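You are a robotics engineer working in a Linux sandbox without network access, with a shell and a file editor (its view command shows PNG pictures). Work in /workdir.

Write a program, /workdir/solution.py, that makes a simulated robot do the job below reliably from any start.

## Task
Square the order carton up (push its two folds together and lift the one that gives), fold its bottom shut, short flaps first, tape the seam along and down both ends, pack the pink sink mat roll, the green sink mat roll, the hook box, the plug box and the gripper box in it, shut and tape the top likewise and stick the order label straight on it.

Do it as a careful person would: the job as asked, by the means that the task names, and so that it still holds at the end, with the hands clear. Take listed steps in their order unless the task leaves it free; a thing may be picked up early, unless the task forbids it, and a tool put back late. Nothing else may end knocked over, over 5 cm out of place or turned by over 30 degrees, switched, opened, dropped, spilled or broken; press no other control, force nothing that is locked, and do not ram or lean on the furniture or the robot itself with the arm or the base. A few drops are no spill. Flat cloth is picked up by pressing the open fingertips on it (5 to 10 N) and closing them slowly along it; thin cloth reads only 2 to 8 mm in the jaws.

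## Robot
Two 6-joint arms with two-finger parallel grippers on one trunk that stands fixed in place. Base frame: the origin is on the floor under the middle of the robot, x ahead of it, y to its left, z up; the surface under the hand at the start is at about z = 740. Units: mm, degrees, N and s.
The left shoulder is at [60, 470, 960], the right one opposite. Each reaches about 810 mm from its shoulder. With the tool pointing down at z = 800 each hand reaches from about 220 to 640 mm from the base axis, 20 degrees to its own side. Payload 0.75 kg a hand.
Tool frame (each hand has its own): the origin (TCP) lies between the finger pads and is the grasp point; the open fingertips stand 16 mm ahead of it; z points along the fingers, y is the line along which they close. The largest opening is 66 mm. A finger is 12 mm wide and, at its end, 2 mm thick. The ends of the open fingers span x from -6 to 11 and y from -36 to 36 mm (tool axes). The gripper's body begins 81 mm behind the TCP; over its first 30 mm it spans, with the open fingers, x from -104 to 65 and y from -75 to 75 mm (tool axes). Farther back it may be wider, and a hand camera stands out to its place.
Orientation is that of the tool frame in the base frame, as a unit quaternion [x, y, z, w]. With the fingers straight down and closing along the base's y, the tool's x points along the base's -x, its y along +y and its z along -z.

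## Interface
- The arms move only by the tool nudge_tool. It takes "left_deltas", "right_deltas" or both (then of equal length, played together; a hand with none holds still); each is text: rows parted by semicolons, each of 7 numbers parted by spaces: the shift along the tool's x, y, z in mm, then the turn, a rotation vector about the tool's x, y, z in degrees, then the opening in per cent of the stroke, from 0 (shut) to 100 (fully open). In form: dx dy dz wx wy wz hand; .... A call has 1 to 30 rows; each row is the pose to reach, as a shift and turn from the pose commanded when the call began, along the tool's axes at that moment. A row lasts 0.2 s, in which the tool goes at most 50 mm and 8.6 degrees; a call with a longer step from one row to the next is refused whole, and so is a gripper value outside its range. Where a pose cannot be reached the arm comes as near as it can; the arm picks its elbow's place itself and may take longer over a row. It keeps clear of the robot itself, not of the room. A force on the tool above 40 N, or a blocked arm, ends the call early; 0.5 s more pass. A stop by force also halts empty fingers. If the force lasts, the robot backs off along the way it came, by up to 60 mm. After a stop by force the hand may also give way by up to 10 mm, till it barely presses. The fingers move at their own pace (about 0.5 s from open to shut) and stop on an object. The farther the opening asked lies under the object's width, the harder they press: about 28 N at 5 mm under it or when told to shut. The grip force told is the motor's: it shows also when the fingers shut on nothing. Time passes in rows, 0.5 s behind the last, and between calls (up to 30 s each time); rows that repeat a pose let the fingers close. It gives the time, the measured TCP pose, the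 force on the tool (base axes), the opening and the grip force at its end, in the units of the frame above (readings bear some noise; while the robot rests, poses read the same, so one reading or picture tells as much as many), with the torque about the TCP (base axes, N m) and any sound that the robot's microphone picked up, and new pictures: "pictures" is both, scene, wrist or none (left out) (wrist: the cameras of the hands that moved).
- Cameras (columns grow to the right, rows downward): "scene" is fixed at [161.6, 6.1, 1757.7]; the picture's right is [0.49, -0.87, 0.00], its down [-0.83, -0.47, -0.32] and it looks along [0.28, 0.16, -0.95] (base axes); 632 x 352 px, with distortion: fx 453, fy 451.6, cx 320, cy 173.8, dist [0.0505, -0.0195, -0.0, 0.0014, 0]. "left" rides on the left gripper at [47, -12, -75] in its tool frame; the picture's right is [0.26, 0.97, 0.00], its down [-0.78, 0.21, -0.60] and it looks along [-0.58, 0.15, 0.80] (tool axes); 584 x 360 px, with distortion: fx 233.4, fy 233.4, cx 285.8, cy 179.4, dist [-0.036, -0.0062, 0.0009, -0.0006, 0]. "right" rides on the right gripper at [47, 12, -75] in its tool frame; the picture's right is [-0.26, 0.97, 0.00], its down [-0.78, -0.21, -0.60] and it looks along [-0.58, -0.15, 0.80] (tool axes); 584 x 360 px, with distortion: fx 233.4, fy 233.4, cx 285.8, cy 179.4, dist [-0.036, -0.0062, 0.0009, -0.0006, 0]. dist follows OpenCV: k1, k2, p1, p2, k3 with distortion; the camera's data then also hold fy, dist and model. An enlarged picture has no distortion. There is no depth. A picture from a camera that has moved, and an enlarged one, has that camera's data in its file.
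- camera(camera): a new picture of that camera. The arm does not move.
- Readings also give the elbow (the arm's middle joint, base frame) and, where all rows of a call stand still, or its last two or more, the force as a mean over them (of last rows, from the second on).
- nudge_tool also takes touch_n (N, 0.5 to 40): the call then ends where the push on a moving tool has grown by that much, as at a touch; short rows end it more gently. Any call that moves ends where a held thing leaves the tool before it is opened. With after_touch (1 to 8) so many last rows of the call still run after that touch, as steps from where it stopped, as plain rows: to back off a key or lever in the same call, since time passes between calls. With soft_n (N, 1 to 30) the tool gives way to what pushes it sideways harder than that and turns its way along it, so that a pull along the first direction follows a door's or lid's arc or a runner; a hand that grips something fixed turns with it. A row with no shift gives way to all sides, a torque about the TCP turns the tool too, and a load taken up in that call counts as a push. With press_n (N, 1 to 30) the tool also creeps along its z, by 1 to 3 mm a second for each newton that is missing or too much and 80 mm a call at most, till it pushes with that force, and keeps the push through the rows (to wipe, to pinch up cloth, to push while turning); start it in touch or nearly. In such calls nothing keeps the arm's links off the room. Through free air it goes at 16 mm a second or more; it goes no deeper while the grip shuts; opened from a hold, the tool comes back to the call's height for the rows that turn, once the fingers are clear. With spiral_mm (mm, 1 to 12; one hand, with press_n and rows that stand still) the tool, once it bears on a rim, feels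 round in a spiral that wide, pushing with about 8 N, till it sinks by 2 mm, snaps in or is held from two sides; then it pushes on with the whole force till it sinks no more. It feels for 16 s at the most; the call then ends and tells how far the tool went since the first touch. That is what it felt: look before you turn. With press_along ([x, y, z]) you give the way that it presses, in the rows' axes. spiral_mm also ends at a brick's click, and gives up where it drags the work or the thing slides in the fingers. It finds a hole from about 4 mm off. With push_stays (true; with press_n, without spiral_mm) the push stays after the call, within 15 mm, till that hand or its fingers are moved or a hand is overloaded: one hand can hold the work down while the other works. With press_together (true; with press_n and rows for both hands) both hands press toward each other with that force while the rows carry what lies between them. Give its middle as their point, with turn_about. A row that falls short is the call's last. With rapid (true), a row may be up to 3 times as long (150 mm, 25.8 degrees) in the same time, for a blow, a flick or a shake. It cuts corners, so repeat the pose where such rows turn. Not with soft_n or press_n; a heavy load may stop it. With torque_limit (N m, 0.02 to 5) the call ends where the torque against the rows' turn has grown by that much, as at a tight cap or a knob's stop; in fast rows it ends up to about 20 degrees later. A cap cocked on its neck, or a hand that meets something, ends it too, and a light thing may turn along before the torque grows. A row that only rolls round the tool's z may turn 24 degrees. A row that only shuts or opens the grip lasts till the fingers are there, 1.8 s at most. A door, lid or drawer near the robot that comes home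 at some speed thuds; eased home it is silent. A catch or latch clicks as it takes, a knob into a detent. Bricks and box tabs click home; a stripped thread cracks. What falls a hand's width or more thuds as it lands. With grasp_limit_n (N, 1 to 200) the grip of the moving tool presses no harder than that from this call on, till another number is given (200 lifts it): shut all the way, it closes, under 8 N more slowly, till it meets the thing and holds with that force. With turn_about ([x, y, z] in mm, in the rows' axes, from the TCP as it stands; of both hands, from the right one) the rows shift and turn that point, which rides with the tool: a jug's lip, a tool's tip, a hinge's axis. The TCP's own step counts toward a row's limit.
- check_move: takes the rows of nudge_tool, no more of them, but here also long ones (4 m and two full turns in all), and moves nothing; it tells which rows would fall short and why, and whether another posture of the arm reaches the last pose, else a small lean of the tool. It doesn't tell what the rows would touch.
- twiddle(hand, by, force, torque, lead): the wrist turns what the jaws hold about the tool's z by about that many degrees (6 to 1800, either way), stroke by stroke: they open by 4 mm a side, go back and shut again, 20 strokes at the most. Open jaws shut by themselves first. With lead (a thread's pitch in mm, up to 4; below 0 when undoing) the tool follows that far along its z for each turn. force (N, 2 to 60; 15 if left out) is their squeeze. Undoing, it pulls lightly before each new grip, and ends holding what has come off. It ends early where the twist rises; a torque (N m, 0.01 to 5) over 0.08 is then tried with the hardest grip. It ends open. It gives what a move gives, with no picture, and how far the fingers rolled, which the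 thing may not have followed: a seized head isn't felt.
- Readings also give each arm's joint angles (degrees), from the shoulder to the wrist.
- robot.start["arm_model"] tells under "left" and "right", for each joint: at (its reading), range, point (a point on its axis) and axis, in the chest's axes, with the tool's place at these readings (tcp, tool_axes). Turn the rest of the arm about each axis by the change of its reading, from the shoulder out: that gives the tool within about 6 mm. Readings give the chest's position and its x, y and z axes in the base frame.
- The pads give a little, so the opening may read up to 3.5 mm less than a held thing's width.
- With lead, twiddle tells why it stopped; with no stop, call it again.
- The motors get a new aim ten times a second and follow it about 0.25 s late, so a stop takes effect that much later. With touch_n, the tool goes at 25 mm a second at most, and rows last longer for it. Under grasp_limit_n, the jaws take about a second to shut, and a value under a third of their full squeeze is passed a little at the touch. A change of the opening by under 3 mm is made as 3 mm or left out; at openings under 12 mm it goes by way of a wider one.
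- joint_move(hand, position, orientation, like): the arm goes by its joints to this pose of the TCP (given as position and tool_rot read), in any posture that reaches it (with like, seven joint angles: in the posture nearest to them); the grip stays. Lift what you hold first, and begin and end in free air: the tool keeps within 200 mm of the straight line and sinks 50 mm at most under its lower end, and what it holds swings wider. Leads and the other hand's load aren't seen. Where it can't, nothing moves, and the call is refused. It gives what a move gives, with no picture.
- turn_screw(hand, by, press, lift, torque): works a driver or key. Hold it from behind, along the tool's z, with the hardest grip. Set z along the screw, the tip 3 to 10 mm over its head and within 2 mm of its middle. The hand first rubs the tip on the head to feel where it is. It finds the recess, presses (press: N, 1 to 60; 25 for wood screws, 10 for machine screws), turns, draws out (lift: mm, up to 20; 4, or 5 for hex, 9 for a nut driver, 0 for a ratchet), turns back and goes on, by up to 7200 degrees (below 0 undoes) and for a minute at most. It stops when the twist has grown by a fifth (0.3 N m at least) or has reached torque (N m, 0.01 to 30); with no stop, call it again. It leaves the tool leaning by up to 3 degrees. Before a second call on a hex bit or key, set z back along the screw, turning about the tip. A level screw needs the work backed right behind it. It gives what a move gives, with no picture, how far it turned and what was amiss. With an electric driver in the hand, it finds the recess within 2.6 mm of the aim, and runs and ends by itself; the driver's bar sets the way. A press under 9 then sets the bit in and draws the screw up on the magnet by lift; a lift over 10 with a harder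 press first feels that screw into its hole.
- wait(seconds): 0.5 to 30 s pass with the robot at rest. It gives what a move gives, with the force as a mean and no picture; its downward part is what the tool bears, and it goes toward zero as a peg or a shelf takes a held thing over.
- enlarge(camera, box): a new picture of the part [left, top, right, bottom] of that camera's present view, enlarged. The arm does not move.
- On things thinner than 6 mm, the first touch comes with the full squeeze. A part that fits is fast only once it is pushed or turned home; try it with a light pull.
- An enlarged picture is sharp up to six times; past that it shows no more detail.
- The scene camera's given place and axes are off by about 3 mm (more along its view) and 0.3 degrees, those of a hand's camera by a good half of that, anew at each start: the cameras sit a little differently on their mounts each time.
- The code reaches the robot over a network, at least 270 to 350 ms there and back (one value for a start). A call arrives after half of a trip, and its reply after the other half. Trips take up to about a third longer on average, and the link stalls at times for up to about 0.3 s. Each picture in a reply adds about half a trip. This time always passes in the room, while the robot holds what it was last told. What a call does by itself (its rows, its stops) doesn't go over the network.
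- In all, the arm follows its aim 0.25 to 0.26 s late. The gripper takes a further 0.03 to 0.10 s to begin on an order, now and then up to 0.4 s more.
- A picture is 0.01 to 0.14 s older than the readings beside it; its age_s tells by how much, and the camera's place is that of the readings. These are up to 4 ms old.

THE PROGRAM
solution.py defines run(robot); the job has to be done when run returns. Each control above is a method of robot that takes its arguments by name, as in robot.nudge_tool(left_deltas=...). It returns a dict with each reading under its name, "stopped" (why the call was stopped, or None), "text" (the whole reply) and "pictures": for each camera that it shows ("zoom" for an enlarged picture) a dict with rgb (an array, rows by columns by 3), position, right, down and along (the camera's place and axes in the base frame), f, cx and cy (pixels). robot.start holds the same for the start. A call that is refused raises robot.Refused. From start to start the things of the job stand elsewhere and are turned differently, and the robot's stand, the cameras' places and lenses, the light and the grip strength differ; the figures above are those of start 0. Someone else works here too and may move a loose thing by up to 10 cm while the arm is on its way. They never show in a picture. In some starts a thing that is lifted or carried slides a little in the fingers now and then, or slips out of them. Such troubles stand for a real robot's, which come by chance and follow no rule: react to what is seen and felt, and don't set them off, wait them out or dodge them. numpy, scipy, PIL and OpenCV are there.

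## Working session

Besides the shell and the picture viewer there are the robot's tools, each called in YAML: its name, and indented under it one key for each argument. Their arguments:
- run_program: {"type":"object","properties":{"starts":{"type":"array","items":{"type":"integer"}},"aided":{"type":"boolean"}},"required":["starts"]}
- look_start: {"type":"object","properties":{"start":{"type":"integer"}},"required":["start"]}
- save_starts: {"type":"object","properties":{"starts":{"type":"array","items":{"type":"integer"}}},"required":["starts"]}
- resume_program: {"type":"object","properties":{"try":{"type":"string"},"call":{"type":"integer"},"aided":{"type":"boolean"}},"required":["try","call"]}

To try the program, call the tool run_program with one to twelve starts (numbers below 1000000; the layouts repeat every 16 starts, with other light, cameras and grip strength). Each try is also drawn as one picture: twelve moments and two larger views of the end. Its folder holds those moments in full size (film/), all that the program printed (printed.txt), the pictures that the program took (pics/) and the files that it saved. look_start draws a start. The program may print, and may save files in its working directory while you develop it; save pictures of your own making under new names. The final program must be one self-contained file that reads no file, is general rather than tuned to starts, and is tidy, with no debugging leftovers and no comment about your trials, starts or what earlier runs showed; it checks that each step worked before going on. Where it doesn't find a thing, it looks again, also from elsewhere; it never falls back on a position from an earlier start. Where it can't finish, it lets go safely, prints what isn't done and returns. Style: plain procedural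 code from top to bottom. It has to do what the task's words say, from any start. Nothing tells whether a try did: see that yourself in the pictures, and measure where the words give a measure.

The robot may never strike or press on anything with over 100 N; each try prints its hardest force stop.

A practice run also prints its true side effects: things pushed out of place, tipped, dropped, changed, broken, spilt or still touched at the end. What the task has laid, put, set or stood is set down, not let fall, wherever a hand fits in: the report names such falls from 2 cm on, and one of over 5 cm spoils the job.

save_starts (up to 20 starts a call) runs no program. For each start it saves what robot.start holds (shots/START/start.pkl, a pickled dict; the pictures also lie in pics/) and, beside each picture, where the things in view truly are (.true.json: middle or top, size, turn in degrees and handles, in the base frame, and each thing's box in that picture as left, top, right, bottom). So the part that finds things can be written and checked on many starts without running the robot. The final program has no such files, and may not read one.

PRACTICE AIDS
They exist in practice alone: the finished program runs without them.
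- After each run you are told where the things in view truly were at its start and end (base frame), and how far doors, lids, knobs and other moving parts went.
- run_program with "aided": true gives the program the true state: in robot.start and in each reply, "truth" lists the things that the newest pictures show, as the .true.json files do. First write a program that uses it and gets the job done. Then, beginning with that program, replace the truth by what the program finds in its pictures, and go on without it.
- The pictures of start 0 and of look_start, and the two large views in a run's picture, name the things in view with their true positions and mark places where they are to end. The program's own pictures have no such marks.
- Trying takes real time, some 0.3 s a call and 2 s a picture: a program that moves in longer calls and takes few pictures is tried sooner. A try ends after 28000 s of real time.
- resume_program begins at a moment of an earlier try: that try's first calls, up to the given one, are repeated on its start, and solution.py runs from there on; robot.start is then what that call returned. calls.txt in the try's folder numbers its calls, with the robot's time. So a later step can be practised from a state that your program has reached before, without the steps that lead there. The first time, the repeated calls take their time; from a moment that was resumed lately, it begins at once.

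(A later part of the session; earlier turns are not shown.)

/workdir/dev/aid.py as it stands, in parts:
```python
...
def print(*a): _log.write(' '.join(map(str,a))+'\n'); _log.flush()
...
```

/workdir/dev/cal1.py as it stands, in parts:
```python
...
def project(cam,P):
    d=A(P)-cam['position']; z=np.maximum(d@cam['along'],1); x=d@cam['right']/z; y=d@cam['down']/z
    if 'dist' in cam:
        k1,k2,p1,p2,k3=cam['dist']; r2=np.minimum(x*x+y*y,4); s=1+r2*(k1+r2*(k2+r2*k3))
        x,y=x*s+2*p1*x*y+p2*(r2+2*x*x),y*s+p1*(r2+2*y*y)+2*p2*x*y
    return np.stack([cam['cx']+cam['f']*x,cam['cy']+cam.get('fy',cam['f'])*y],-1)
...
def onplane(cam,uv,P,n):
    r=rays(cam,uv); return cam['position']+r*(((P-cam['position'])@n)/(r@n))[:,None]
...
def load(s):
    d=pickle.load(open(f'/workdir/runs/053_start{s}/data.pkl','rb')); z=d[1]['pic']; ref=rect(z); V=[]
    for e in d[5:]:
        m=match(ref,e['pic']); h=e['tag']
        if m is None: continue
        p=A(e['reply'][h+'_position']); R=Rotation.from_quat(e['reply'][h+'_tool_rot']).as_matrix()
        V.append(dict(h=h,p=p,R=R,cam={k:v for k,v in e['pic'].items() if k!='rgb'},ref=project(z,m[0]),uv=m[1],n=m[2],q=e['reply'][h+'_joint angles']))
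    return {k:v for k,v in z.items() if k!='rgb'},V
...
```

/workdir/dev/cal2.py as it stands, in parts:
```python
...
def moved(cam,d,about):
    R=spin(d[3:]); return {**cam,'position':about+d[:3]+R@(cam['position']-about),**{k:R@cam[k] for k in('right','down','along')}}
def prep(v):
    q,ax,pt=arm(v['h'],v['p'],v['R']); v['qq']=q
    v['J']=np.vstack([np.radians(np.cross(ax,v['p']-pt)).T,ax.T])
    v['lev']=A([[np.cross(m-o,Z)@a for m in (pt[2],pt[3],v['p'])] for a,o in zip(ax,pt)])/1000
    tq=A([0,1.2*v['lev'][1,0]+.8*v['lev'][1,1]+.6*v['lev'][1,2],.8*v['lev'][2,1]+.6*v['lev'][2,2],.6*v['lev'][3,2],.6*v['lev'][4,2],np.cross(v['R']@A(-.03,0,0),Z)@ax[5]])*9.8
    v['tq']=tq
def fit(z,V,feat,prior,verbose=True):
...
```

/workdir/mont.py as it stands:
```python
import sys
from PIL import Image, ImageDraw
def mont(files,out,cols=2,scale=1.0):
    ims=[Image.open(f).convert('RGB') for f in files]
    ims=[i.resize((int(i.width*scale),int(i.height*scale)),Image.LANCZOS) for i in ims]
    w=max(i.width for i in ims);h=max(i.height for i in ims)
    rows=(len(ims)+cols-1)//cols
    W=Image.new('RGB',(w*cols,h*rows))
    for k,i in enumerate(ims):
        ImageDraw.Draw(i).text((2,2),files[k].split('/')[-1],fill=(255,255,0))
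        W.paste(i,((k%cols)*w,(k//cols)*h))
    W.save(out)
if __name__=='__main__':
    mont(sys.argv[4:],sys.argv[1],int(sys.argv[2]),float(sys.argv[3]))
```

```bash
cd /workdir && cat dev/aid.py && cat dev/shut.py && cat dev/gun.py && cat c.sh last.sh dry.sh
```

```text
import pickle,base64,zlib
_log=open('log.txt','w')
def print(*a): _log.write(' '.join(map(str,a))+'\n'); _log.flush()
def f1(v): return np.round(A(v),1).tolist()
def i0(v): return np.round(v).astype(int).tolist()
def px(p,P):
    d=np.array(P,float)-p['position']; z=d@p['along']
    return np.array([p['cx']+p['f']*(d@p['right'])/z, p['cy']+p['f']*(d@p['down'])/z])
def ck(name):
    wait(0.5)
    d={k:v for k,v in S.items() if k not in('robot','reply','truth')}; d['time']=S['reply']['time_s']
    if d.get('scene'): d['scene']={**d['scene'],'rgb':np.zeros(d['scene']['rgb'].shape,np.uint8)}
    pickle.dump(d,open(f'ck_{name}.pkl','wb'))
def resume(robot):
    d=pickle.loads(zlib.decompress(base64.b64decode(CK))); S['robot']=robot; S['reply']=robot.start
    if 'cmd' in d:
        S.update(told=d['cmd'],opening=d['grip'],scene=d.get('scene'),shoulder={h:A(60,470*SIDE[h],960) for h in HANDS},aim={h:pose(h) for h in HANDS})
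        for key in ('heading','trim','push'): S[key]={h:np.zeros(6) for h in HANDS}
    else: S.update(d)
    S.setdefault('loads',{h:{} for h in HANDS})
def snap(P=(440,20,820),w=130):
    p=S.get('scene') or S['robot'].camera(camera='scene')['pictures']['scene']; S['scene']=p
    c=px(p,P); H,W=p['rgb'].shape[:2]; w=w*p['f']/474*1350/np.linalg.norm(p['position']-A(P))
    r=S['robot'].enlarge(camera='scene',box=[int(max(0,c[0]-w)),int(max(0,c[1]-w*.56)),int(min(W,c[0]+w)),int(min(H,c[1]+w*.56))])
    S['reply']={**S['reply'],'truth':r.get('truth',[])}
    return r['pictures']['zoom']
def hcam(h):
    r=S['robot'].camera(camera=h); S['reply']={**S['reply'],'truth':r.get('truth',[])}; return r['pictures'][h]
def hzoom(h,P,w):
    p0,R=pose(h); s=SIDE[h]
    p=dict(position=p0+R@A(47,-12*s,-75),right=R@unit([0.26*s,0.97,0]),down=R@unit([-.78,.21*s,-.6]),along=R@unit([-.58,.15*s,.8]),f=233.4,cx=285.8,cy=179.4)
    c=px(p,P)
    try: return S['robot'].enlarge(camera=h,box=[int(max(0,c[0]-w)),int(max(0,c[1]-w*.6)),int(min(584,c[0]+w)),int(min(360,c[1]+w*.6))])['pictures']['zoom']
    except S['robot'].Refused as e: print(e)
def truth(): return {t['name'].replace('order carton ',''):t for t in S['reply'].get('truth',[])}
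def short(k): return {'left bottom flap':'LB','right bottom flap':'RB','front bottom flap':'FB','back bottom flap':'BB','left top flap':'LT','right top flap':'RT','front top flap':'FT','back top flap':'BT','left wall':'sh','right wall':'sh'}.get(k)
def T(tag,hands=HANDS,pic=True,**k):
    if pic: snap(**k)
    s=f"{tag} t={S['reply'].get('time_s'):.0f}"
    for h in ([hands] if isinstance(hands,str) else hands):
        s+=f" |{h[0]} p{i0(pose(h)[0])} m{i0(miss(h))} u{i0(S['push'][h][:3])} F{i0(force(h))} w{width(h):.0f}"
    Tt=truth()
    s+=' || '+' '.join(f"{k}={v:.0f}" for k,v in sorted({short(k):t['now'] for k,t in Tt.items() if short(k) and 'now' in t}.items()) if abs(v)>2.5)
    s+=' '+' '.join(f"{k[0]}{i0(t['centre'])}" for k,t in Tt.items() if k in('left wall','right wall'))
    if 'inside' in Tt: s+=f" in{i0(Tt['inside']['top'])},{Tt['inside']['yaw']:.0f}"
    if S['reply'].get('sound'): s+=' SOUND '+str(S['reply']['sound'])
    print(s.replace(', ',','))
class Flap:
    """hinge point H, inward direction n, side t toward which the wrist tilts"""
    def __init__(f,H,n,t,s,tilt,cam): f.H=A(H)+s*A(t); f.n=A(n); f.t=A(t); f.tilt=tilt; f.cam=cam
    def d(f,a): return sin(a)*f.n+cos(a)*Z
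    def R(f,a,b=None):
        b=f.tilt if b is None else b; d=f.d(a)
        return frame(-cos(b)*d-sin(b)*f.t,f.cam*(cos(b)*f.t-sin(b)*d))
    def pinch(f,a,g=0,r=64): return f.H+r*f.d(a),f.R(a),g
    def push(f,a,lean,g,r=55,b=None,out=2):
        R=f.R(lean,b); return f.H+r*f.d(a)+out*f.d(a-90)-16*R[:,2]+33*g/100*f.d(lean+90),R,g
def box(zh=None):
    """true centre of the hinge plane, seam direction, direction of the short walls"""
    snap(); Tt=truth(); I=Tt['inside']; yaw=wrap(I['yaw'],180); e=turn(Z,yaw)@X
    sh=[t['now'] if k!='back wall' else 180-t['now'] for k,t in Tt.items() if 'wall' in k and 'now' in t]; sh=sh[0] if sh else 90
    ws=[A(t['centre']) for k,t in Tt.items() if k in('left wall','right wall')]
    sg=1 if I['top'][2]>880 else -1
    C=A(I['top'])+sg*e*86.5*sin(sh-90)
    if len(ws)==2: C=(ws[0]+ws[1])/2
    C[2]=zh or (923 if sg>0 else 837)
    return C,e,turn(Z,yaw+sg*(sh-90))@Y
def flaps(*a): pass
def campose(h,eye,target,upv=Z):
    """tool pose that puts the hand camera at eye, looking at target, fingers hanging low in the picture"""
    s=SIDE[h]; Rc=np.column_stack([unit([0.26*s,0.97,0]),unit([-.78,.21*s,-.6]),unit([-.58,.15*s,.8])])
    a=unit(A(target)-A(eye)); r=unit(np.cross(a,upv)); W=np.column_stack([r,np.cross(a,r),a])
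    R=Rotation.from_matrix(W@Rc.T).as_matrix(); return A(eye)-R@A(47,-12*s,-75),R
_send=send
def send(rows,options):
    r=_send(rows,options)
    x=[l for l in S['reply']['text'].split('\n') if not l.startswith(('left_','right_','time_s','chest')) and l.strip()]
    x=[l for l in x if not l.startswith(('truth','done','ran all','right joints','left joints','stops so'))]
    if x: print('   >>',' | '.join(x)[:230])
    return r
def shut_short():
    C,e,t=box(); n=np.cross(t,Z)
    near=Flap(C-122*e,n,t,0,20,1); far=Flap(C+122*e,-n,-t,15,38,1)
    start={'left':(near.pinch(0)[0],near.R(0),80),'right':(far.pinch(0)[0],far.R(12),80)}
    move(**{h:[up(at(h),50),back(start[h],60)] for h in HANDS})
    move(**{h:[start[h]] for h in HANDS},step=15)
    move(left=[at('left',0)],right=[(*far.pinch(12),)],hold=2,give=0); T('pinch',pic=False)
    for h,f in (('left',near),('right',far)):
        lean=lambda a:np.interp(a,[25,60,90],[25,10,0]); tb=lambda a:np.interp(a,[25,90],[f.tilt,f.tilt*.6])
        go(h,*[f.pinch(a) for a in (15,25,35,45)],step=10,deg=5,give=0); T('p45',pic=False)
        grip(h,100)
        for aa in ((25,35,45),(55,65,75),(85,95,105),(115,122)):
            go(h,*[f.push(a,lean(a),100,r=66,b=tb(a)) for a in aa],step=10,deg=5,give=15); T(f'a{aa[-1]}',pic=aa[-1] in(122,))
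        go(h,*[f.push(a,lean(a),100,r=66,b=tb(a),out=10) for a in (100,80,60)],up(f.push(60,lean(60),100,b=tb(60),out=10),30),step=15)
        if h=='left':
            RB=frame(.5*n-.15*t-.87*Z,-n)
            go('left',tip(C-160*e+70*Z,RB,100),tip(C-140*e-15*Z,RB,100),step=20)
            go('left',tip(C-124*e-15*Z,RB,100),step=8,give=0)
def wedge():
    C,e,t=box(); far=Flap(C+122*e,-e,-t,18,27,1); flaps(66,66,-50,-50)
    RW=turn(e,-5)@frame(-Z,-t); W=lambda x,z: tip(C+x*e+57*t+z*Z,RW,100)
    go('right',far.push(60,0,0,r=45,out=22))
    go('right',*[far.push(a,0,0,r=45) for a in (65,80,95,105)],step=10,give=8); T('hold',pic=False); flaps(66,105,-50,-50)
    go('left',up(back(at('left'),30),70),W(-60,70),W(-24,45))
    go('left',W(-24,10),W(-22,-18),step=10,give=5); T('near',pic=False)
    go('left',W(0,-20),step=6,give=5); T('wedge',pic=False); flaps(105,105,-50,-50)
    R=lambda lean: frame(sin(lean)*t-cos(lean)*Z,-t)
    go('right',tip(C+85*e-55*t+20*Z,R(25),0),tip(C+75*e-110*t+85*Z,R(35),0),tip(C+45*e-185*t+85*Z,R(60),0),step=20); T('free')
def shut_long(tilt=60,s=102,cam=-1):
    C,e,t=box()
    r=Flap(C-86.5*t+4*Z,t,-e,s,tilt,cam)
    first=(r.pinch(-50,r=60)[0],r.R(-32),100)
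    above=(first[0]+60*r.d(-45),*first[1:])
    go('right',up(above,20),above)
    go('right',first,step=12); T('at',pic=False)
    go('right',(r.pinch(-42,r=60)[0],r.R(-32),0),r.pinch(-32,r=60),step=7,hold=2,give=0); T('pinch',pic=False); flaps(105,105,-50,None)
    for aa in ((-20,-10,0),(12,24,36),(46,55)):
        go('right',*[r.pinch(a,r=60) for a in aa],step=10,deg=5,give=10); T(f'r{aa[-1]}',pic=aa[-1]==55)
    flaps(90,90,-50,55)
    C,e,t=box(); l=Flap(C+86.5*t+4*Z,-t,-e,-20,28,1)
    first=(l.pinch(-50)[0],l.R(-40),100)
    go('left',up(at('left'),45),shifted(at('left'),A(0,30,90,0,0,0)),step=15)
    go('left',(first[0]+60*l.d(-45),*first[1:]))
    go('left',first,step=12); T('l-50',pic=False); flaps(90,90,None,55)
    for aa in ((-50,-40,-30,-20),(-10,0,10),(22,34,45)):
        go('left',*[l.push(a,-30,100,r=62) for a in aa],step=10,deg=5,give=15); T(f'l{aa[-1]}',pic=aa[-1]==45)
    flaps(90,90,65,65)
    move(left=[l.push(55,-18,100,r=60),l.push(65,0,100,r=58)],right=[r.pinch(60,r=60),r.pinch(66,r=60)],step=8,deg=5,give=20); T('65')
    grip('right',25); go('right',(at('right')[0]-42*e+8*Z,at('right')[1]),step=12,give=0); T('off',pic=False)
    RH=frame(sin(30)*e-cos(30)*Z,-e); flaps(90,90,90,90)
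    go('right',shifted(at('right'),A(0,-150,60,0,0,0)))
    for k in range(3): go('left',tip(C+15*e+6*Z,RH,100),step=6,give=45); T('down',pic=k==2)
FLIP=np.diag([-1.,1,-1]); GRIP=A(-188,33,-4); ROLLER=-FLIP@GRIP
def gunpose(P,G): return A(P)+G@GRIP,G@FLIP
def upright(lean,e=X): t=np.cross(Z,e); return turn(t,-lean)@np.column_stack([-Z,e,-t])
def GL(tag,zoom=True,side=True):
    if side:
        p,R=pose('right'); hzoom('right',p+R@ROLLER,90); hcam('right') if side==2 else None
    p,R=pose('right'); snap(p+R@ROLLER+40*Z,110) if zoom else None
    T(tag,pic=False); g=truth().get('red tape gun'); s='    roller(read) '+str(i0(p+R@ROLLER))+' rot '+str(f1(rotvec(S['aim']['right'][1].T@R)))+' Tq '+str(S['reply']['right_wrist_torque'])
    if g: s+=f" handle {f1(R.T@(A(g['handles'][0])-p))} centre {f1(R.T@(A(g['centre'])-p))}"
    print(s,[ (k,v.get('centre')) for k,v in truth().items() if 'tape' in k and 'gun' not in k])
def take_gun(roller=A(603.5,-396,769),yaw=5):
    G0=turn(Z,yaw); w=gunpose(roller,G0)
    go('right',(A(300,-330,1000),frame(A(.5,.3,-1),-X),80),up(w,120),up(w,45))
    go('right',w,step=10,fix=1); grip('right',0)
    p=pose('right')[0]; roller=p-G0@GRIP
    for a in (8,20,35,50,62):
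        G=turn(turn(Z,yaw+25)@X,a)@G0; c=A(roller[0]-a*.5,roller[1],740+12*sin(a)+29*cos(a))
        S['loads']['right']['weight']=(-4.5*Z*min(1,.6+a/150),A(-68,12,-4)*min(1,a/62))
        go('right',gunpose(c,G),step=10,deg=4,give=0)
    G=turn(turn(Z,yaw+25)@X,80)@G0
    go('right',gunpose(c+A(-30,0,80),G),gunpose([520,-330,870],upright(0)),step=20,deg=5)
def roll(C,e,x,z,lean,press=0,n=90,step=6,give=25):
    N=cos(n)*e+sin(n)*Z
    S['loads']['right']['press']=(press*N,ROLLER)
    go('right',gunpose(C+x*e+z*Z,upright(lean,e)),step=step,deg=4,give=give,free=N if press else None)
def RZ(tag):
    p,R=pose('right'); hzoom('right',p+R@(ROLLER+A(0,25,-25)),55); GL(tag,zoom=False,side=False)
#!/bin/bash
cd /workdir; cat dev/core.py dev/aid.py dev/shut.py dev/gun.py dev/$1.py > solution.py
if [ -n "$2" ]; then python3 - $2 $3 >> solution.py <<'P'
import sys,glob,pickle,base64,zlib
D=glob.glob(f'runs/{sys.argv[1]}*')[0]
f=glob.glob(f'{D}/**/ck_{sys.argv[2]}.pkl',recursive=True)[0]
b=open(f,'rb').read(); t=pickle.loads(b)['time']
c=min((abs(float(l.split()[1])-t),int(l.split()[0])) for l in open(D+'/calls.txt') if 'wait' in l)
print('CK=%r'%base64.b64encode(zlib.compress(b)).decode())
print(D,'call',c[1],file=sys.stderr)
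P
fi
#!/bin/bash
# print the log of the newest run and make a montage of its pictures
cd /workdir; D=$(ls -dt runs/* | head -1); echo $D; cut -c1-${W:-260} $(find $D -name log.txt) | tail -n ${N:-200}
F=$(ls $D/pics/*.png | grep -v '/000_' | grep -E "${G:-zoom}" | tail -n ${1:-12})
[ -n "$F" ] && python3 mont.py pics/m.png ${C:-3} ${SC:-0.8} $F
#!/bin/bash
# ./dry.sh files... <<< code
cd /tmp; python3 -c "
import sys
for f in ['core','aid','shut','gun']+sys.argv[1:]+['dry']: exec(compile(open('/workdir/dev/'+f+'.py').read().replace(\"print('REACH'\",\"(0\"),f,'exec'))
exec(sys.stdin.read())" "$@"
```

```bash
cd /workdir && cat dev/e30.py && cat dev/cal1.py dev/cal2.py dev/cal3.py
```

```text
def run(robot):
    begin(robot); rng=np.random.default_rng(1); data=[]
    D=frame(-Z,-X)
    park={'left':(A(250,450,1120),D),'right':(A(250,-500,1120),D)}
    move(**{h:[up(at(h),20),park[h]] for h in HANDS})
    def keep(tag,p):
        data.append(dict(tag=tag,pic=p,reply={k:v for k,v in S['reply'].items() if k not in('pictures',)}))
    r=robot.camera(camera='scene'); S['scene']=r['pictures']['scene']; S['reply']={**S['reply'],'truth':r.get('truth',[])}; keep('scene',S['scene'])
    for P,w in (((730,-20,870),110),((650,330,815),50),((440,-250,775),70),((440,20,750),130)): keep('zoom',snap(P,w))
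    for h in HANDS:
        s=SIDE[h]; W=[]
        while len(W)<24:
            eye=A(rng.uniform(200,450),s*rng.uniform(-20,480),rng.uniform(1000,1250)); tg=A(720,-20,860)+rng.uniform(-110,110,3)
            p,R=campose(h,eye,tg,unit(rng.normal(size=3)+A(0,0,-.7)))
            q=arm(h,p,R)[0]
            if reach(h,p,R)<570 and reach(h,p,R)>250 and abs(q[3])<160 and 15<q[4]<118 and abs(q[5])<165 and p[2]>980 and p[0]<520 and (p-200*R[:,2])[2]>980: W.append((p,R,q))
        q0=arm(h,*pose(h))[0]
        while W:
            i=int(np.argmin([norm(w[2]-q0) for w in W])); p,R,q0=W.pop(i)
            try: S['reply']=robot.joint_move(hand=h,position=p.tolist(),orientation=Rotation.from_matrix(R).as_quat().tolist())
            except robot.Refused as e: print('refused',e); continue
            keep(h,robot.camera(camera=h)['pictures'][h]); print(h,i0(q0),S['reply'][h+'_joint angles'])
        S['reply']=robot.joint_move(hand=h,position=park[h][0].tolist(),orientation=Rotation.from_matrix(D).as_quat().tolist())
    pickle.dump(data,open('data.pkl','wb'))
import pickle,sys,os
os.chdir('/tmp')
exec(open('/workdir/dev/core.py').read())
from scipy.optimize import least_squares
S['shoulder']={h:A(60,470*SIDE[h],960) for h in HANDS}
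def project(cam,P):
    d=A(P)-cam['position']; z=np.maximum(d@cam['along'],1); x=d@cam['right']/z; y=d@cam['down']/z
    if 'dist' in cam:
        k1,k2,p1,p2,k3=cam['dist']; r2=np.minimum(x*x+y*y,4); s=1+r2*(k1+r2*(k2+r2*k3))
        x,y=x*s+2*p1*x*y+p2*(r2+2*x*x),y*s+p1*(r2+2*y*y)+2*p2*x*y
    return np.stack([cam['cx']+cam['f']*x,cam['cy']+cam.get('fy',cam['f'])*y],-1)
def rays(cam,uv):
    K=A([[cam['f'],0,cam['cx']],[0,cam.get('fy',cam['f']),cam['cy']],[0,0,1]])
    xy=cv2.undistortPoints(A(uv).reshape(-1,1,2),K,A(cam.get('dist',[0]*5))).reshape(-1,2)
    return xy[:,:1]*cam['right']+xy[:,1:]*cam['down']+cam['along']
def onplane(cam,uv,P,n):
    r=rays(cam,uv); return cam['position']+r*(((P-cam['position'])@n)/(r@n))[:,None]
P0=A(734,-20,872); V0=A(sin(36),0,cos(36)); N0=np.cross(-Y,V0); K=0.7
def sheet(uv): return P0+(uv[...,:1]/K-280)*-Y-(uv[...,1:]/K-230)*V0
def rect(cam):
    g=np.stack(np.meshgrid(np.arange(560*K),np.arange(460*K)),-1); m=project(cam,sheet(g)).astype(np.float32)
    im=cv2.cvtColor(cam['rgb'],cv2.COLOR_RGB2GRAY); sc=cam['f']/norm(cam['position']-P0)/K
    if sc>1: im=cv2.GaussianBlur(im,(0,0),.5*sc)
    return cv2.remap(im,m[...,0],m[...,1],cv2.INTER_CUBIC)
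sift=cv2.SIFT_create(contrastThreshold=.02)
def match(ref,cam):
    im=rect(cam); k0,d0=sift.detectAndCompute(ref,None); k1,d1=sift.detectAndCompute(im,None)
    a=A([k.pt for k in k0]); b=A([k.pt for k in k1])
    mask=(np.linalg.norm(a[:,None]-b,axis=2)<80*K).astype(np.uint8)
    ms=[m[0] for m in cv2.BFMatcher().knnMatch(d0,d1,2,mask=mask) if len(m)==2 and m[0].distance<.8*m[1].distance]
    if len(ms)<10: return
    H,inl=cv2.findHomography(a[[m.queryIdx for m in ms]],b[[m.trainIdx for m in ms]],cv2.RANSAC,2)
    if H is None or inl.sum()<10: return
    w=cv2.warpPerspective(im,H,ref.shape[::-1],flags=cv2.INTER_CUBIC|cv2.WARP_INVERSE_MAP)
    out=[]; rb=cv2.GaussianBlur(ref,(0,0),.8)
    for x,y in cv2.goodFeaturesToTrack(rb,120,.03,10,blockSize=9).reshape(-1,2).astype(int):
        if min(x,y)<14 or x>ref.shape[1]-15 or y>ref.shape[0]-15: continue
        c=cv2.matchTemplate(w[y-13:y+14,x-13:x+14],rb[y-10:y+11,x-10:x+11],cv2.TM_CCOEFF_NORMED); i,j=np.unravel_index(c.argmax(),c.shape)
        if c.max()>.9 and 0<i<6 and 0<j<6:
            pk=lambda l,m,r:.5*(l-r)/(l-2*m+r)
            out.append((x,y,x+j-3+pk(*c[i,j-1:j+2]),y+i-3+pk(*c[i-1:i+2,j])))
    if len(out)<12: return
    out=A(out); b=cv2.perspectiveTransform(out[None,:,2:],H)[0]
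    H2,inl2=cv2.findHomography(out[:,:2],b,cv2.RANSAC,.8); k=inl2[:,0]>0
    return sheet(out[k,:2]),project(cam,sheet(b[k])),int(inl.sum())
def load(s):
    d=pickle.load(open(f'/workdir/runs/053_start{s}/data.pkl','rb')); z=d[1]['pic']; ref=rect(z); V=[]
    for e in d[5:]:
        m=match(ref,e['pic']); h=e['tag']
        if m is None: continue
        p=A(e['reply'][h+'_position']); R=Rotation.from_quat(e['reply'][h+'_tool_rot']).as_matrix()
        V.append(dict(h=h,p=p,R=R,cam={k:v for k,v in e['pic'].items() if k!='rgb'},ref=project(z,m[0]),uv=m[1],n=m[2],q=e['reply'][h+'_joint angles']))
    return {k:v for k,v in z.items() if k!='rgb'},V
if __name__=='__main__':
    for s in (0,1,7):
        z,V=load(s); print(s,len(V),[(v['n'],len(v['uv'])) for v in V]); pickle.dump((z,V),open(f'/tmp/cal{s}.pkl','wb'))
__name__='x'; exec(open('/workdir/dev/cal1.py').read())
np.set_printoptions(precision=2,suppress=True,linewidth=200)
def moved(cam,d,about):
    R=spin(d[3:]); return {**cam,'position':about+d[:3]+R@(cam['position']-about),**{k:R@cam[k] for k in('right','down','along')}}
def prep(v):
    q,ax,pt=arm(v['h'],v['p'],v['R']); v['qq']=q
    v['J']=np.vstack([np.radians(np.cross(ax,v['p']-pt)).T,ax.T])
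    v['lev']=A([[np.cross(m-o,Z)@a for m in (pt[2],pt[3],v['p'])] for a,o in zip(ax,pt)])/1000
    tq=A([0,1.2*v['lev'][1,0]+.8*v['lev'][1,1]+.6*v['lev'][1,2],.8*v['lev'][2,1]+.6*v['lev'][2,2],.6*v['lev'][3,2],.6*v['lev'][4,2],np.cross(v['R']@A(-.03,0,0),Z)@ax[5]])*9.8
    v['tq']=tq
def fit(z,V,feat,prior,verbose=True):
    n=len(prior)
    def cams(x):
        out=[]
        for v in V:
            o=9+(n+6)*HANDS.index(v['h']); m=x[o:o+6]; c=moved(v['cam'],np.r_[v['R']@m[:3],v['R']@m[3:]],v['cam']['position'])
            out.append(moved(c,feat(v)@x[o+6:o+6+n],v['p']))
        return out
    def pts(x,v): return onplane(moved(z,x[3:9],z['position']),v['ref'],P0+x[0]*N0,spin(x[1]*Y+x[2]*V0)@N0)
    sig=np.r_[30,10,10,[3]*3,[.3]*3,np.tile(np.r_[[1.5]*3,[.17]*3,prior],2)]
    def res(x): return np.concatenate([(project(c,pts(x,v))-v['uv'])[::3].ravel()/1.0 for c,v in zip(cams(x),V)]+[x/sig])
    r=least_squares(res,np.zeros(len(sig)),x_scale=sig); x=r.x
    e=r.fun[:-len(sig)]
    D=[]
    for c,v in zip(cams(x),V):
        P=pts(x,v); f=least_squares(lambda d:(project(moved(c,d,v['p']),P)-v['uv']).ravel(),np.zeros(6)); D.append(np.r_[f.x,np.sqrt((f.fun**2).mean())])
    D=A(D); print('  rms px %.2f'%np.sqrt((e**2).mean()),'free pose rms',np.sqrt((D**2).mean(0)))
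    if verbose:
        print('   plane',x[:3],'scene',x[3:9])
        for i,h in enumerate(HANDS): o=9+(n+6)*i; print('  ',h,'mount',x[o:o+6],'model',x[o+6:o+6+n])
    return x,D
if len(sys.argv)>1:
  for s in (0,1,7):
    z,V=pickle.load(open(f'/tmp/cal{s}.pkl','rb')); [prep(v) for v in V]; print('start',s)
    fit(z,V,lambda v:v['J'],[3]*6)
    fit(z,V,lambda v:np.hstack([v['J'],(v['J']*v['tq'])[:,1:]]),[3]*6+[2]*5)
    fit(z,V,lambda v:np.hstack([v['J'],(v['J']*v['tq'])[:,1:],(v['J']*np.tanh(v['tq']/.05))[:,3:]]),[3]*6+[2]*5+[1]*3)
import sys; sys.argv=sys.argv[:1]; exec(open('/workdir/dev/cal2.py').read())
def base(v):
    J=np.eye(6); d=v['p']-S['shoulder'][v['h']]; J[:3,3:]=np.radians(np.cross(np.eye(3),d)).T; return J
def links(v):
    q,ax,pt=arm(v['h'],v['p'],v['R']); return np.vstack([A([unit(pt[2]-pt[1]),ax[3],ax[5]]).T,np.zeros((3,3))])
for s in (0,1,7):
    z,V=pickle.load(open(f'/tmp/cal{s}.pkl','rb')); [prep(v) for v in V]; print('start',s)
    for h in HANDS:
        W=[v for v in V if v['h']==h]; x,D=fit(z,W,lambda v:v['J'],[3]*6,False); o=9+12*HANDS.index(h); print(h,x[:9],x[o:o+12])
    fit(z,V,lambda v:np.hstack([v['J'],base(v)]),[3]*6+[10]*3+[1]*3)
    x,D=fit(z,V,lambda v:np.hstack([v['J'],base(v),(v['J']*v['tq'])[:,1:]]),[3]*6+[10]*3+[1]*3+[1]*5)
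    if s==0:
        for v,d in zip(V,D): print(v['h'][0],np.round(v['qq']),d[:6],v['cam']['age_s'])
```

```bash
cd /workdir && cat > /tmp/t1.py <<'E'
import sys; sys.argv=sys.argv[:1]; exec(open('/workdir/dev/cal2.py').read())
for s in (0,):
    z,V=pickle.load(open(f'/tmp/cal{s}.pkl','rb')); [prep(v) for v in V]
    for v in V:
        c=v['cam']; print(v['h'][0], v['R'].T@(c['position']-v['p']), v['R'].T@c['along']*100, np.round(v['qq']), v['q'], c['age_s'])
E
python3 /tmp/t1.py
```

```text
l [ 47.32 -12.74 -74.88] [-57.76  15.2   80.21] [-32.  -2.  99.  -9.  63.  16.] [32.3, -12.7, 0.0, 110.3, 8.8, 63.6, -15.7] 0.02
l [ 47.31 -13.75 -75.32] [-57.87  15.27  80.1 ] [-18.  -3. 105. -15.  55.  41.] [17.9, -14.0, 0.0, 116.4, 14.9, 55.3, -41.0] 0.032
l [ 47.33 -13.41 -75.72] [-58.05  15.28  79.98] [  2.  -7. 117. -36.  50.  84.] [-2.4, -18.5, 0.0, 128.6, 36.4, 49.9, -83.6] 0.038
l [ 47.52 -13.61 -75.24] [-57.73  15.2   80.23] [  0.  -9. 125. -67.  65.  57.] [-0.1, -20.5, 0.0, 136.5, 66.5, 65.2, -57.5] 0.026
l [ 47.83 -12.43 -75.04] [-57.74  15.08  80.24] [  8.  24. 101. -77.  92.  33.] [-7.8, 12.3, 0.0, 112.0, 77.0, 92.4, -33.2] 0.029
l [ 47.65 -12.4  -74.92] [-58.01  15.1   80.03] [ -7.  24. 101. -92.  74.  16.] [6.7, 12.3, 0.0, 112.0, 92.1, 74.2, -16.5] 0.017
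l [ 47.48 -11.84 -75.61] [-57.8   15.1   80.18] [-25.  -6. 114. -95.  33. -23.] [25.3, -17.1, 0.0, 125.2, 95.0, 32.6, 23.1] 0.027
l [ 47.62 -12.65 -74.76] [-57.85  15.19  80.14] [-41.  35.  63. -38.  56. -33.] [41.2, 24.1, 0.0, 74.5, 37.9, 55.9, 32.9] 0.043
l [ 47.47 -13.09 -74.9 ] [-58.14  15.14  79.93] [-44.  41.  46. -17.  75. -25.] [44.3, 30.0, 0.0, 57.0, 16.7, 74.9, 24.7] 0.032
l [ 48.07 -13.35 -75.22] [-57.52  14.85  80.44] [-29.  36.  46. -24.  84.   0.] [29.4, 24.9, 0.0, 57.2, 23.7, 83.7, -0.5] 0.037
l [ 47.53 -13.19 -75.26] [-57.56  15.3   80.32] [-27.  19.  55.  -3.  90.  38.] [26.7, 7.7, 0.0, 65.8, 3.2, 90.3, -37.7] 0.029
l [ 47.29 -13.17 -75.69] [-57.6   15.43  80.27] [-35.  25.  43.   8. 103.  33.] [34.6, 13.9, 0.0, 54.0, -7.7, 102.7, -32.9] 0.024
l [ 47.15 -13.19 -75.47] [-57.67  15.73  80.17] [-60.  26.  46.  23.  92.   8.] [60.0, 14.4, 0.0, 57.0, -23.6, 92.4, -8.5] 0.046
l [ 46.29 -12.81 -75.52] [-57.64  15.35  80.26] [-55.  44.  55.  48.  58.  33.] [55.2, 32.6, 0.0, 65.7, -48.1, 58.1, -32.6] 0.025
l [ 46.8  -13.1  -76.22] [-57.73  15.36  80.2 ] [-55.  25.  91.  67.  52.   7.] [55.4, 13.5, 0.0, 102.2, -66.8, 51.6, -6.8] 0.038
l [ 46.93 -13.48 -76.13] [-57.77  15.11  80.23] [-39.   6.  96.  36.  47.  19.] [39.2, -5.4, 0.0, 106.7, -35.7, 46.7, -18.8] 0.023
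l [ 46.6  -12.84 -76.37] [-58.19  15.48  79.84] [-43.  -6. 110.  55.  36.  29.] [43.0, -17.5, 0.0, 121.2, -54.7, 35.8, -29.6] 0.029
l [ 47.28 -13.76 -75.53] [-57.81  15.11  80.18] [-56. -22. 110.  28.  74.  10.] [55.7, -32.9, 0.0, 121.4, -27.7, 74.1, -9.8] 0.044
l [ 47.1  -13.86 -74.87] [-57.71  15.29  80.23] [-54. -12. 106.   8.  54. -20.] [54.4, -23.4, 0.0, 117.6, -7.8, 54.0, 19.8] 0.04
l [ 47.56 -15.33 -76.11] [-57.53  15.62  80.28] [-54.   3.  86.  -6.  43. -58.] [53.8, -7.7, 0.0, 97.6, 5.7, 42.7, 57.7] 0.029
l [ 48.15 -12.73 -75.44] [-57.58  15.19  80.34] [-61.   9. 102.  14.  18. -78.] [61.3, -2.4, 0.0, 113.2, -13.5, 18.5, 77.5] 0.044
l [ 48.03 -12.37 -75.38] [-57.76  15.33  80.18] [-60.  23.  63.  -1.  40. -85.] [60.2, 12.0, 0.0, 74.3, 1.5, 40.4, 85.2] 0.026
l [ 47.85 -12.58 -75.29] [-57.83  15.13  80.16] [-44.  28.  83.   7.  22. -39.] [44.0, 16.7, 0.0, 94.0, -6.6, 22.1, 38.4] 0.019
l [ 47.31 -12.85 -76.09] [-57.75  15.36  80.18] [-63.  25.  75.  27.  71. -37.] [63.3, 13.4, 0.0, 86.6, -26.6, 70.9, 36.6] 0.038
r [ 46.91  13.06 -74.21] [-57.78 -15.11  80.22] [  8. -18. 102.  28.  82.  -8.] [8.2, -29.1, 0.0, 113.0, 27.8, 82.4, -8.0] 0.037
r [ 46.39  13.15 -74.97] [-57.88 -15.07  80.15] [  7.  10.  86.  42.  77. -12.] [7.4, -1.5, 0.0, 97.4, 42.5, 77.3, -12.3] 0.049
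r [ 46.18  12.64 -74.54] [-57.65 -15.19  80.28] [  2.  22.  84.  62.  79. -30.] [2.2, 11.2, 0.0, 95.3, 62.3, 78.5, -29.7] 0.051
r [ 47.27  12.23 -74.57] [-57.61 -15.27  80.3 ] [  1.  -2. 100.  28.  76. -41.] [1.0, -13.3, 0.0, 111.3, 27.6, 76.1, -41.2] 0.047
r [ 46.93  12.68 -75.55] [-57.63 -15.35  80.27] [  4. -12.  82.  10.  87. -42.] [4.1, -23.7, 0.0, 92.7, 10.3, 87.1, -42.0] 0.023
r [ 46.39  12.95 -74.64] [-57.55 -15.23  80.35] [  8.  22.  48.  21. 105. -21.] [7.6, 10.6, 0.0, 59.1, 21.4, 105.1, -21.1] 0.035
r [ 46.93  12.42 -75.43] [-57.59 -15.43  80.29] [ 47.  21.  56. -30.  98. -40.] [46.8, 10.1, 0.0, 67.6, -30.0, 98.2, -40.2] 0.044
r [ 46.9   13.06 -75.2 ] [-57.82 -15.23  80.15] [ 55.   5.  97. -34.  65.  19.] [54.7, -6.7, 0.0, 107.8, -33.7, 65.2, 19.3] 0.033
r [ 47.23  13.27 -74.77] [-57.72 -15.21  80.23] [40.  8. 96.  4. 35. 37.] [40.2, -3.2, 0.0, 107.3, 4.1, 35.1, 37.1] 0.032
r [ 47.07  13.16 -74.93] [-57.7  -15.4   80.21] [47. 18. 81. -0. 50. 58.] [47.3, 7.0, 0.0, 92.1, -0.2, 49.9, 58.4] 0.031
r [ 47.42  12.95 -74.58] [-57.79 -15.21  80.18] [56. 16. 84. -2. 39. 69.] [55.9, 4.6, 0.0, 94.8, -1.6, 39.3, 69.3] 0.036
r [ 47.39  12.9  -74.69] [-57.63 -15.17  80.3 ] [47. 40. 54.  7. 46. 74.] [47.1, 28.6, 0.0, 65.4, 7.3, 46.4, 73.9] 0.025
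r [ 47.12  12.74 -74.84] [-57.68 -15.3   80.24] [53. 21. 50. -1. 89. 42.] [53.1, 9.3, 0.0, 61.2, -0.5, 88.5, 42.4] 0.028
r [ 46.89  12.72 -74.63] [-57.75 -15.72  80.12] [ 75.  36.  59. -38.  92.  36.] [75.2, 24.8, 0.0, 70.0, -38.0, 91.8, 35.6] 0.05
r [ 46.44  12.42 -75.03] [-57.77 -15.24  80.19] [ 62.   0. 113. -76.  60. -24.] [62.4, -11.1, 0.0, 124.3, -76.1, 59.6, -24.4] 0.049
r [ 46.96  12.98 -75.33] [-57.55 -15.53  80.29] [ 41. -25. 123. -16.  43. -14.] [41.1, -36.4, 0.0, 133.9, -16.2, 43.4, -13.6] 0.026
r [ 46.38  12.89 -75.2 ] [-57.68 -14.99  80.3 ] [ 28. -23. 121.  -3.  54. -25.] [28.0, -33.7, 0.0, 131.8, -2.8, 53.8, -25.1] 0.028
r [ 47.09  13.05 -74.71] [-57.7  -15.2   80.24] [ 27.   0. 101.  35.  44.   7.] [27.2, -11.2, 0.0, 112.3, 35.4, 43.9, 7.0] 0.037
r [ 47.52  12.37 -74.65] [-57.5  -15.46  80.35] [ 35. -14. 115.  61.  41.  16.] [34.7, -24.8, 0.0, 126.0, 61.3, 40.9, 16.2] 0.052
r [ 46.96  13.83 -74.11] [-57.89 -14.6   80.21] [45.  1. 92. 37. 23. 68.] [45.4, -10.6, 0.0, 103.6, 37.0, 23.1, 68.1] 0.028
r [ 47.34  12.4  -74.84] [-57.74 -15.18  80.22] [ 74.  11.  78. -40.  51. 139.] [73.6, -0.3, 0.0, 89.6, -40.0, 51.0, 139.1] 0.048
r [ 47.59  12.5  -75.4 ] [-57.51 -15.36  80.35] [-23.  -5.  98.  62.  97.  -9.] [-22.8, -16.0, 0.0, 109.5, -117.8, -96.8, 170.5] 0.046
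r [ 47.47  12.23 -74.74] [-57.82 -15.28  80.15] [ 32.  22. 102.  98.  23. -39.] [31.7, 10.5, 0.0, 113.0, -82.0, -22.9, 140.7] 0.036
r [ 46.74  11.98 -75.05] [-57.68 -15.13  80.28] [  27.    0.   92.  -12.   35. -118.] [26.7, -11.0, 0.0, 103.0, -11.9, 35.3, -118.1] 0.021
```

```bash
cd /workdir && cat > dev/cal4.py <<'E'
import sys; sys.argv=sys.argv[:1]; exec(open('/workdir/dev/cal2.py').read())
for s in (0,1,7):
    z,V=pickle.load(open(f'/tmp/cal{s}.pkl','rb')); V=[v for v in V if v['q'][5]>0]; [prep(v) for v in V]; print('start',s,len(V))
    fit(z,V,lambda v:v['J'],[3]*6)
    fit(z,V,lambda v:np.hstack([v['J'],(v['J']*v['tq'])[:,1:]]),[3]*6+[2]*5)
E
time python3 dev/cal4.py
```

```text
start 0 46
  rms px 0.21 free pose rms [0.94 1.15 1.38 0.15 0.18 0.15 0.09]
   plane [41.88 -6.24 -2.06] scene [-8.65  0.97  0.05 -0.04  0.21  0.35]
   left mount [-0.69  0.83 -0.24 -0.17  0.22 -0.03] model [-0.47 -0.47  0.16  2.03  2.49 -2.82]
   right mount [ 1.49  1.74 -2.92 -0.18 -0.12 -0.03] model [ 1.22 -0.29 -0.15 -2.86  2.18 -2.37]
  rms px 0.19 free pose rms [1.   1.   1.2  0.11 0.17 0.13 0.09]
   plane [39.83 -6.23 -2.09] scene [-7.29  0.83 -1.01 -0.03  0.22  0.33]
   left mount [-0.43  1.08  0.68 -0.17  0.16 -0.02] model [-0.42 -0.12 -0.25  2.03  2.53 -2.79  0.01 -0.04 -0.18 -0.03  0.  ]
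   right mount [ 1.72  1.68 -2.35 -0.18 -0.16 -0.03] model [ 1.14 -0.02 -0.26 -2.85  2.18 -2.38  0.01  0.    0.   -0.   -0.08]
start 1 46
  rms px 0.16 free pose rms [0.55 1.2  1.35 0.12 0.16 0.14 0.08]
   plane [31.71 -6.01  0.31] scene [ 4.94 -2.54 -1.36 -0.04 -0.05  0.03]
   left mount [ 0.29 -0.12 -3.89 -0.05 -0.15  0.01] model [ 1.12  0.26 -0.28 -2.83 -0.46  0.59]
   right mount [ 2.16  0.77 -1.05 -0.14 -0.07  0.  ] model [-0.69 -0.01  0.37  1.78 -1.31  1.61]
  rms px 0.15 free pose rms [0.53 1.27 1.34 0.12 0.16 0.16 0.08]
   plane [31.65 -6.01  0.28] scene [ 5.09 -2.56 -1.36 -0.06 -0.06  0.01]
   left mount [ 0.22 -0.18 -3.54 -0.05 -0.16  0.  ] model [ 1.1   0.28 -0.36 -2.81 -0.46  0.59  0.   -0.01  0.   -0.03 -0.12]
   right mount [ 2.14  0.86 -1.4  -0.12 -0.07 -0.  ] model [-0.72  0.04  0.4   1.78 -1.3   1.62  0.    0.02  0.04  0.02  0.05]
start 7 46
  rms px 0.17 free pose rms [0.62 0.82 1.   0.11 0.13 0.09 0.1 ]
   plane [17.61 -5.98  0.27] scene [-1.42  1.71  0.04  0.    0.37  0.72]
   left mount [-0.77  0.4   0.75 -0.05 -0.17 -0.02] model [ 0.86  0.15  0.06 -0.74  0.42 -1.36]
   right mount [-1.18 -0.13 -0.05 -0.1  -0.03 -0.04] model [-0.32 -0.24  0.45  2.16 -1.92 -3.2 ]
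  rms px 0.15 free pose rms [0.49 0.68 0.92 0.07 0.11 0.09 0.1 ]
   plane [18.46 -6.    0.22] scene [-2.06  1.77  0.49 -0.02  0.36  0.67]
   left mount [-0.73  0.26  0.29 -0.06 -0.18 -0.01] model [ 0.78  0.17  0.07 -0.73  0.43 -1.39  0.    0.01  0.13  0.06  0.09]
   right mount [-1.39 -0.13  0.13 -0.1   0.03 -0.04] model [-0.35 -0.62  0.5   2.15 -1.95 -3.23 -0.01 -0.04 -0.09 -0.04 -0.21]
real	0m8.838s
user	0m12.183s
sys	0m0.104s
```

```bash
cd /workdir && cat > /tmp/t2.py <<'E'
import pickle,json
d=pickle.load(open('/workdir/runs/053_start0/data.pkl','rb'))
for e in d[:5]:
    print(e['tag'],e['pic']['rgb'].shape,{k:v for k,v in e['pic'].items() if k in('f','cx','cy')})
for t in d[0]['reply']['truth']: print(json.dumps(t)[:330])
print()
for t in d[2]['reply']['truth']: print(json.dumps(t)[:330])
E
python3 /tmp/t2.py; ls runs/053_start0/pics | head -8; python3 mont.py pics/m.png 2 1.0 $(ls runs/053_start0/pics/*zoom.png)
```

```text
scene (352, 632, 3) {'f': 453.0, 'cx': 320.0, 'cy': 173.8}
zoom (351, 632, 3) {'f': 1055.6, 'cx': 2.3, 'cy': 362.0}
zoom (351, 632, 3) {'f': 2456.7, 'cx': 413.4, 'cy': 756.9}
zoom (351, 632, 3) {'f': 1655.9, 'cx': -289.6, 'cy': -167.0}
zoom (351, 632, 3) {'f': 884.2, 'cx': 211.9, 'cy': 105.1}
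{"name": "sink mat roll", "centre": [434.0, 317.0, 760.0], "size": [200.0, 40.0, 40.0], "yaw": -169.0, "tilt": 0, "foot_top_z": [740.0, 780.0]}
{"name": "order carton inside", "top": [395.0, 120.0, 828.0], "size": [228.0, 158.0], "yaw": -90.0}
{"name": "sink mat roll", "centre": [459.0, 410.0, 760.0], "size": [200.0, 40.0, 40.0], "yaw": 176.0, "tilt": 0, "foot_top_z": [740.0, 780.0]}
{"name": "hook box", "centre": [349.0, -274.0, 757.0], "size": [80.0, 45.0, 35.0], "yaw": 10.0, "tilt": 0, "foot_top_z": [740.0, 775.0]}
{"name": "plug box", "centre": [463.0, -256.0, 757.0], "size": [50.0, 50.0, 35.0], "yaw": -83.0, "tilt": 0, "foot_top_z": [740.0, 775.0]}
{"name": "gripper box", "centre": [543.0, -245.0, 755.0], "size": [70.0, 40.0, 30.0], "yaw": 88.0, "tilt": 0, "foot_top_z": [740.0, 770.0]}
{"name": "order label", "centre": [657.0, 324.0, 815.0], "size": [76.0, 114.0, 0.0], "yaw": -77.0, "tilt": 0, "foot_top_z": [814.0, 816.0]}
{"name": "door lever", "centre": [139.0, 672.0, 1021.0], "handles": [[108.0, 594.0, 1022.0]], "moves": "turns", "axis": [0.0, -1.0, 0.0], "pivot": [178.0, 652.0, 1020.0], "now": -0.0, "shut_open": [0.0, 40.0]}
{"name": "stock tape roll", "centre": [430.0, 530.0, 764.0], "size": [116.0, 116.0, 48.0], "yaw": -90.0, "tilt": 0, "foot_top_z": [740.0, 788.0]}
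{"name": "red tape gun", "centre": [468.0, -403.0, 769.0], "size": [307.0, 125.0, 58.0], "yaw": 3.0, "tilt": 0, "foot_top_z": [740.0, 798.0], "handles": [[376.0, -425.0, 769.0]]}

{"name": "sink mat roll", "centre": [434.0, 317.0, 760.0], "size": [200.0, 40.0, 40.0], "yaw": -169.0, "tilt": 0, "foot_top_z": [740.0, 780.0]}
{"name": "order carton inside", "top": [395.0, 120.0, 828.0], "size": [228.0, 158.0], "yaw": -90.0}
{"name": "sink mat roll", "centre": [459.0, 410.0, 760.0], "size": [200.0, 40.0, 40.0], "yaw": 176.0, "tilt": 0, "foot_top_z": [740.0, 780.0]}
{"name": "hook box", "centre": [349.0, -274.0, 757.0], "size": [80.0, 45.0, 35.0], "yaw": 10.0, "tilt": 0, "foot_top_z": [740.0, 775.0]}
{"name": "plug box", "centre": [463.0, -256.0, 757.0], "size": [50.0, 50.0, 35.0], "yaw": -83.0, "tilt": 0, "foot_top_z": [740.0, 775.0]}
{"name": "gripper box", "centre": [543.0, -245.0, 755.0], "size": [70.0, 40.0, 30.0], "yaw": 88.0, "tilt": 0, "foot_top_z": [740.0, 770.0]}
{"name": "order label", "centre": [657.0, 324.0, 815.0], "size": [76.0, 114.0, 0.0], "yaw": -77.0, "tilt": 0, "foot_top_z": [814.0, 816.0]}
{"name": "door lever", "centre": [139.0, 672.0, 1021.0], "handles": [[108.0, 594.0, 1022.0]], "moves": "turns", "axis": [0.0, -1.0, 0.0], "pivot": [178.0, 652.0, 1020.0], "now": -0.0, "shut_open": [0.0, 40.0]}
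{"name": "stock tape roll", "centre": [430.0, 530.0, 764.0], "size": [116.0, 116.0, 48.0], "yaw": -90.0, "tilt": 0, "foot_top_z": [740.0, 788.0]}
{"name": "red tape gun", "centre": [468.0, -403.0, 769.0], "size": [307.0, 125.0, 58.0], "yaw": 3.0, "tilt": 0, "foot_top_z": [740.0, 798.0], "handles": [[376.0, -425.0, 769.0]]}
000_left.json
000_left.png
000_right.json
000_right.png
000_scene.json
000_scene.png
002_scene.json
002_scene.png
```

View /workdir/pics/m.png

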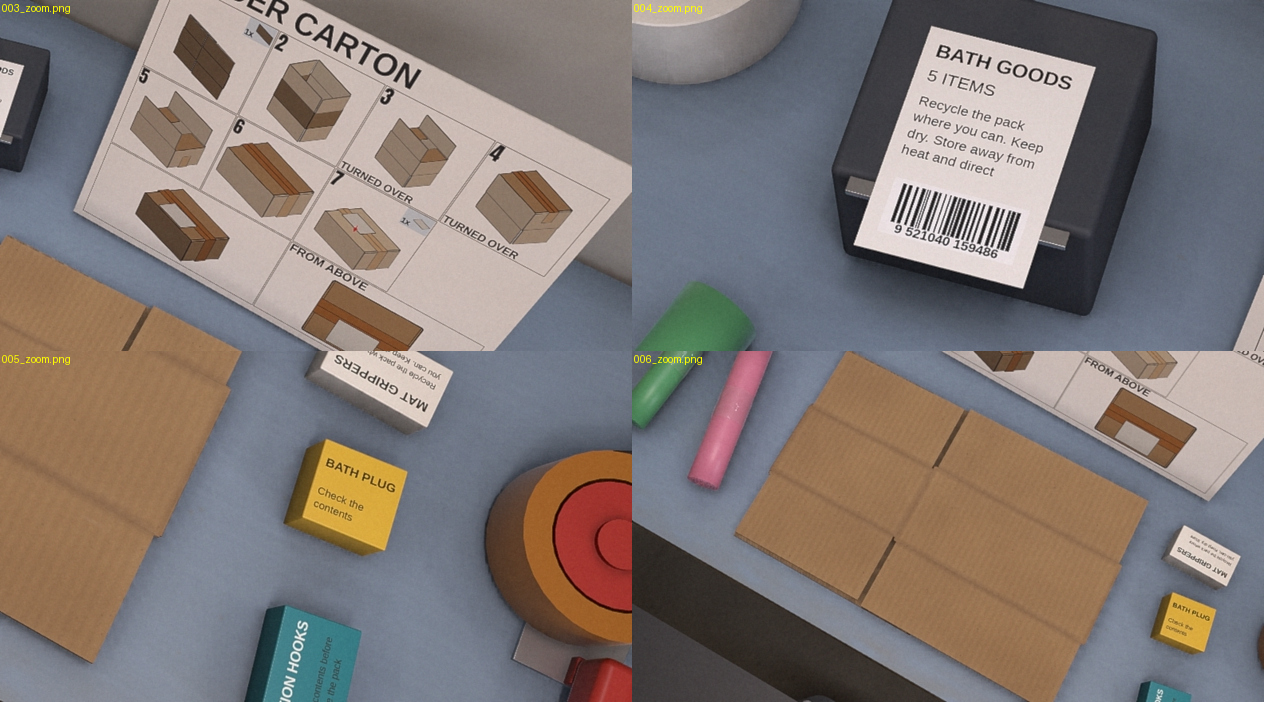

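```bash
cd /workdir && cat > dev/cal5.py <<'E'
import sys; sys.argv=sys.argv[:1]; exec(open('/workdir/dev/cal2.py').read())
for s in (0,1,7):
    z,V=pickle.load(open(f'/tmp/cal{s}.pkl','rb')); V=[v for v in V if v['q'][5]>0]; [prep(v) for v in V]
    x,D=fit(z,V,lambda v:v['J'],[3]*6,False)
    d=pickle.load(open(f'/workdir/runs/053_start{s}/data.pkl','rb')); Tt={t['name']:t for t in d[0]['reply']['truth']}
    for e,name,zz in ((d[2],'order label',815),(d[3],'plug box',775)):
        cam=e['pic']; hsv=cv2.cvtColor(cam['rgb'],cv2.COLOR_RGB2HSV); g=hsv[...,2]
        c=project(cam,A(Tt[name]['centre']))
        m=((g>.7*np.percentile(g,95))&(hsv[...,1]<90)) if zz==815 else ((abs(hsv[...,0]-23.)<6)&(hsv[...,1]>150))
        if zz==775: m&=g>.88*np.percentile(g[m],80)
        m=cv2.morphologyEx(m.astype(np.uint8),cv2.MORPH_OPEN,np.ones((3,3)))
        cs=[k for k in cv2.findContours(m,cv2.RETR_EXTERNAL,cv2.CHAIN_APPROX_NONE)[0] if cv2.pointPolygonTest(k,tuple(c),False)>0]
        if not cs: print('none'); continue
        for cc in (cam,moved(cam,x[3:9],cam['position'])):
            P=onplane(cc,cs[0][:,0].astype(float),A(0,0,zz),Z); r=cv2.minAreaRect(P[:,:2].astype(np.float32))
            print(s,name,np.round(A(r[0])-Tt[name]['centre'][:2],1),np.round(r[1],1))
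E
python3 dev/cal5.py
```

```text
  rms px 0.21 free pose rms [0.94 1.15 1.38 0.15 0.18 0.15 0.09]
0 order label [8.7 1.8] [116.2  77. ]
0 order label [-6.5  4.5] [115.6  76.8]
0 plug box [ 4.1 -0.9] [49.4 49.1]
0 plug box [-6.9  1.5] [49.3 49.1]
  rms px 0.16 free pose rms [0.55 1.2  1.35 0.12 0.16 0.14 0.08]
1 order label [-2.7  2.1] [114.1  75.9]
1 order label [ 2.5 -1.2] [114.   75.8]
1 plug box [-3.6  4.2] [48.9 48.8]
1 plug box [2.1 1.3] [48.9 48.8]
  rms px 0.17 free pose rms [0.62 0.82 1.   0.11 0.13 0.09 0.1 ]
7 order label [ 8.9 -3.1] [ 76.3 114.7]
7 order label [-1.6  4.5] [114.  76.]
7 plug box [ 5.4 -2.6] [49.  49.3]
7 plug box [2.8 4. ] [49.1 48.9]
```

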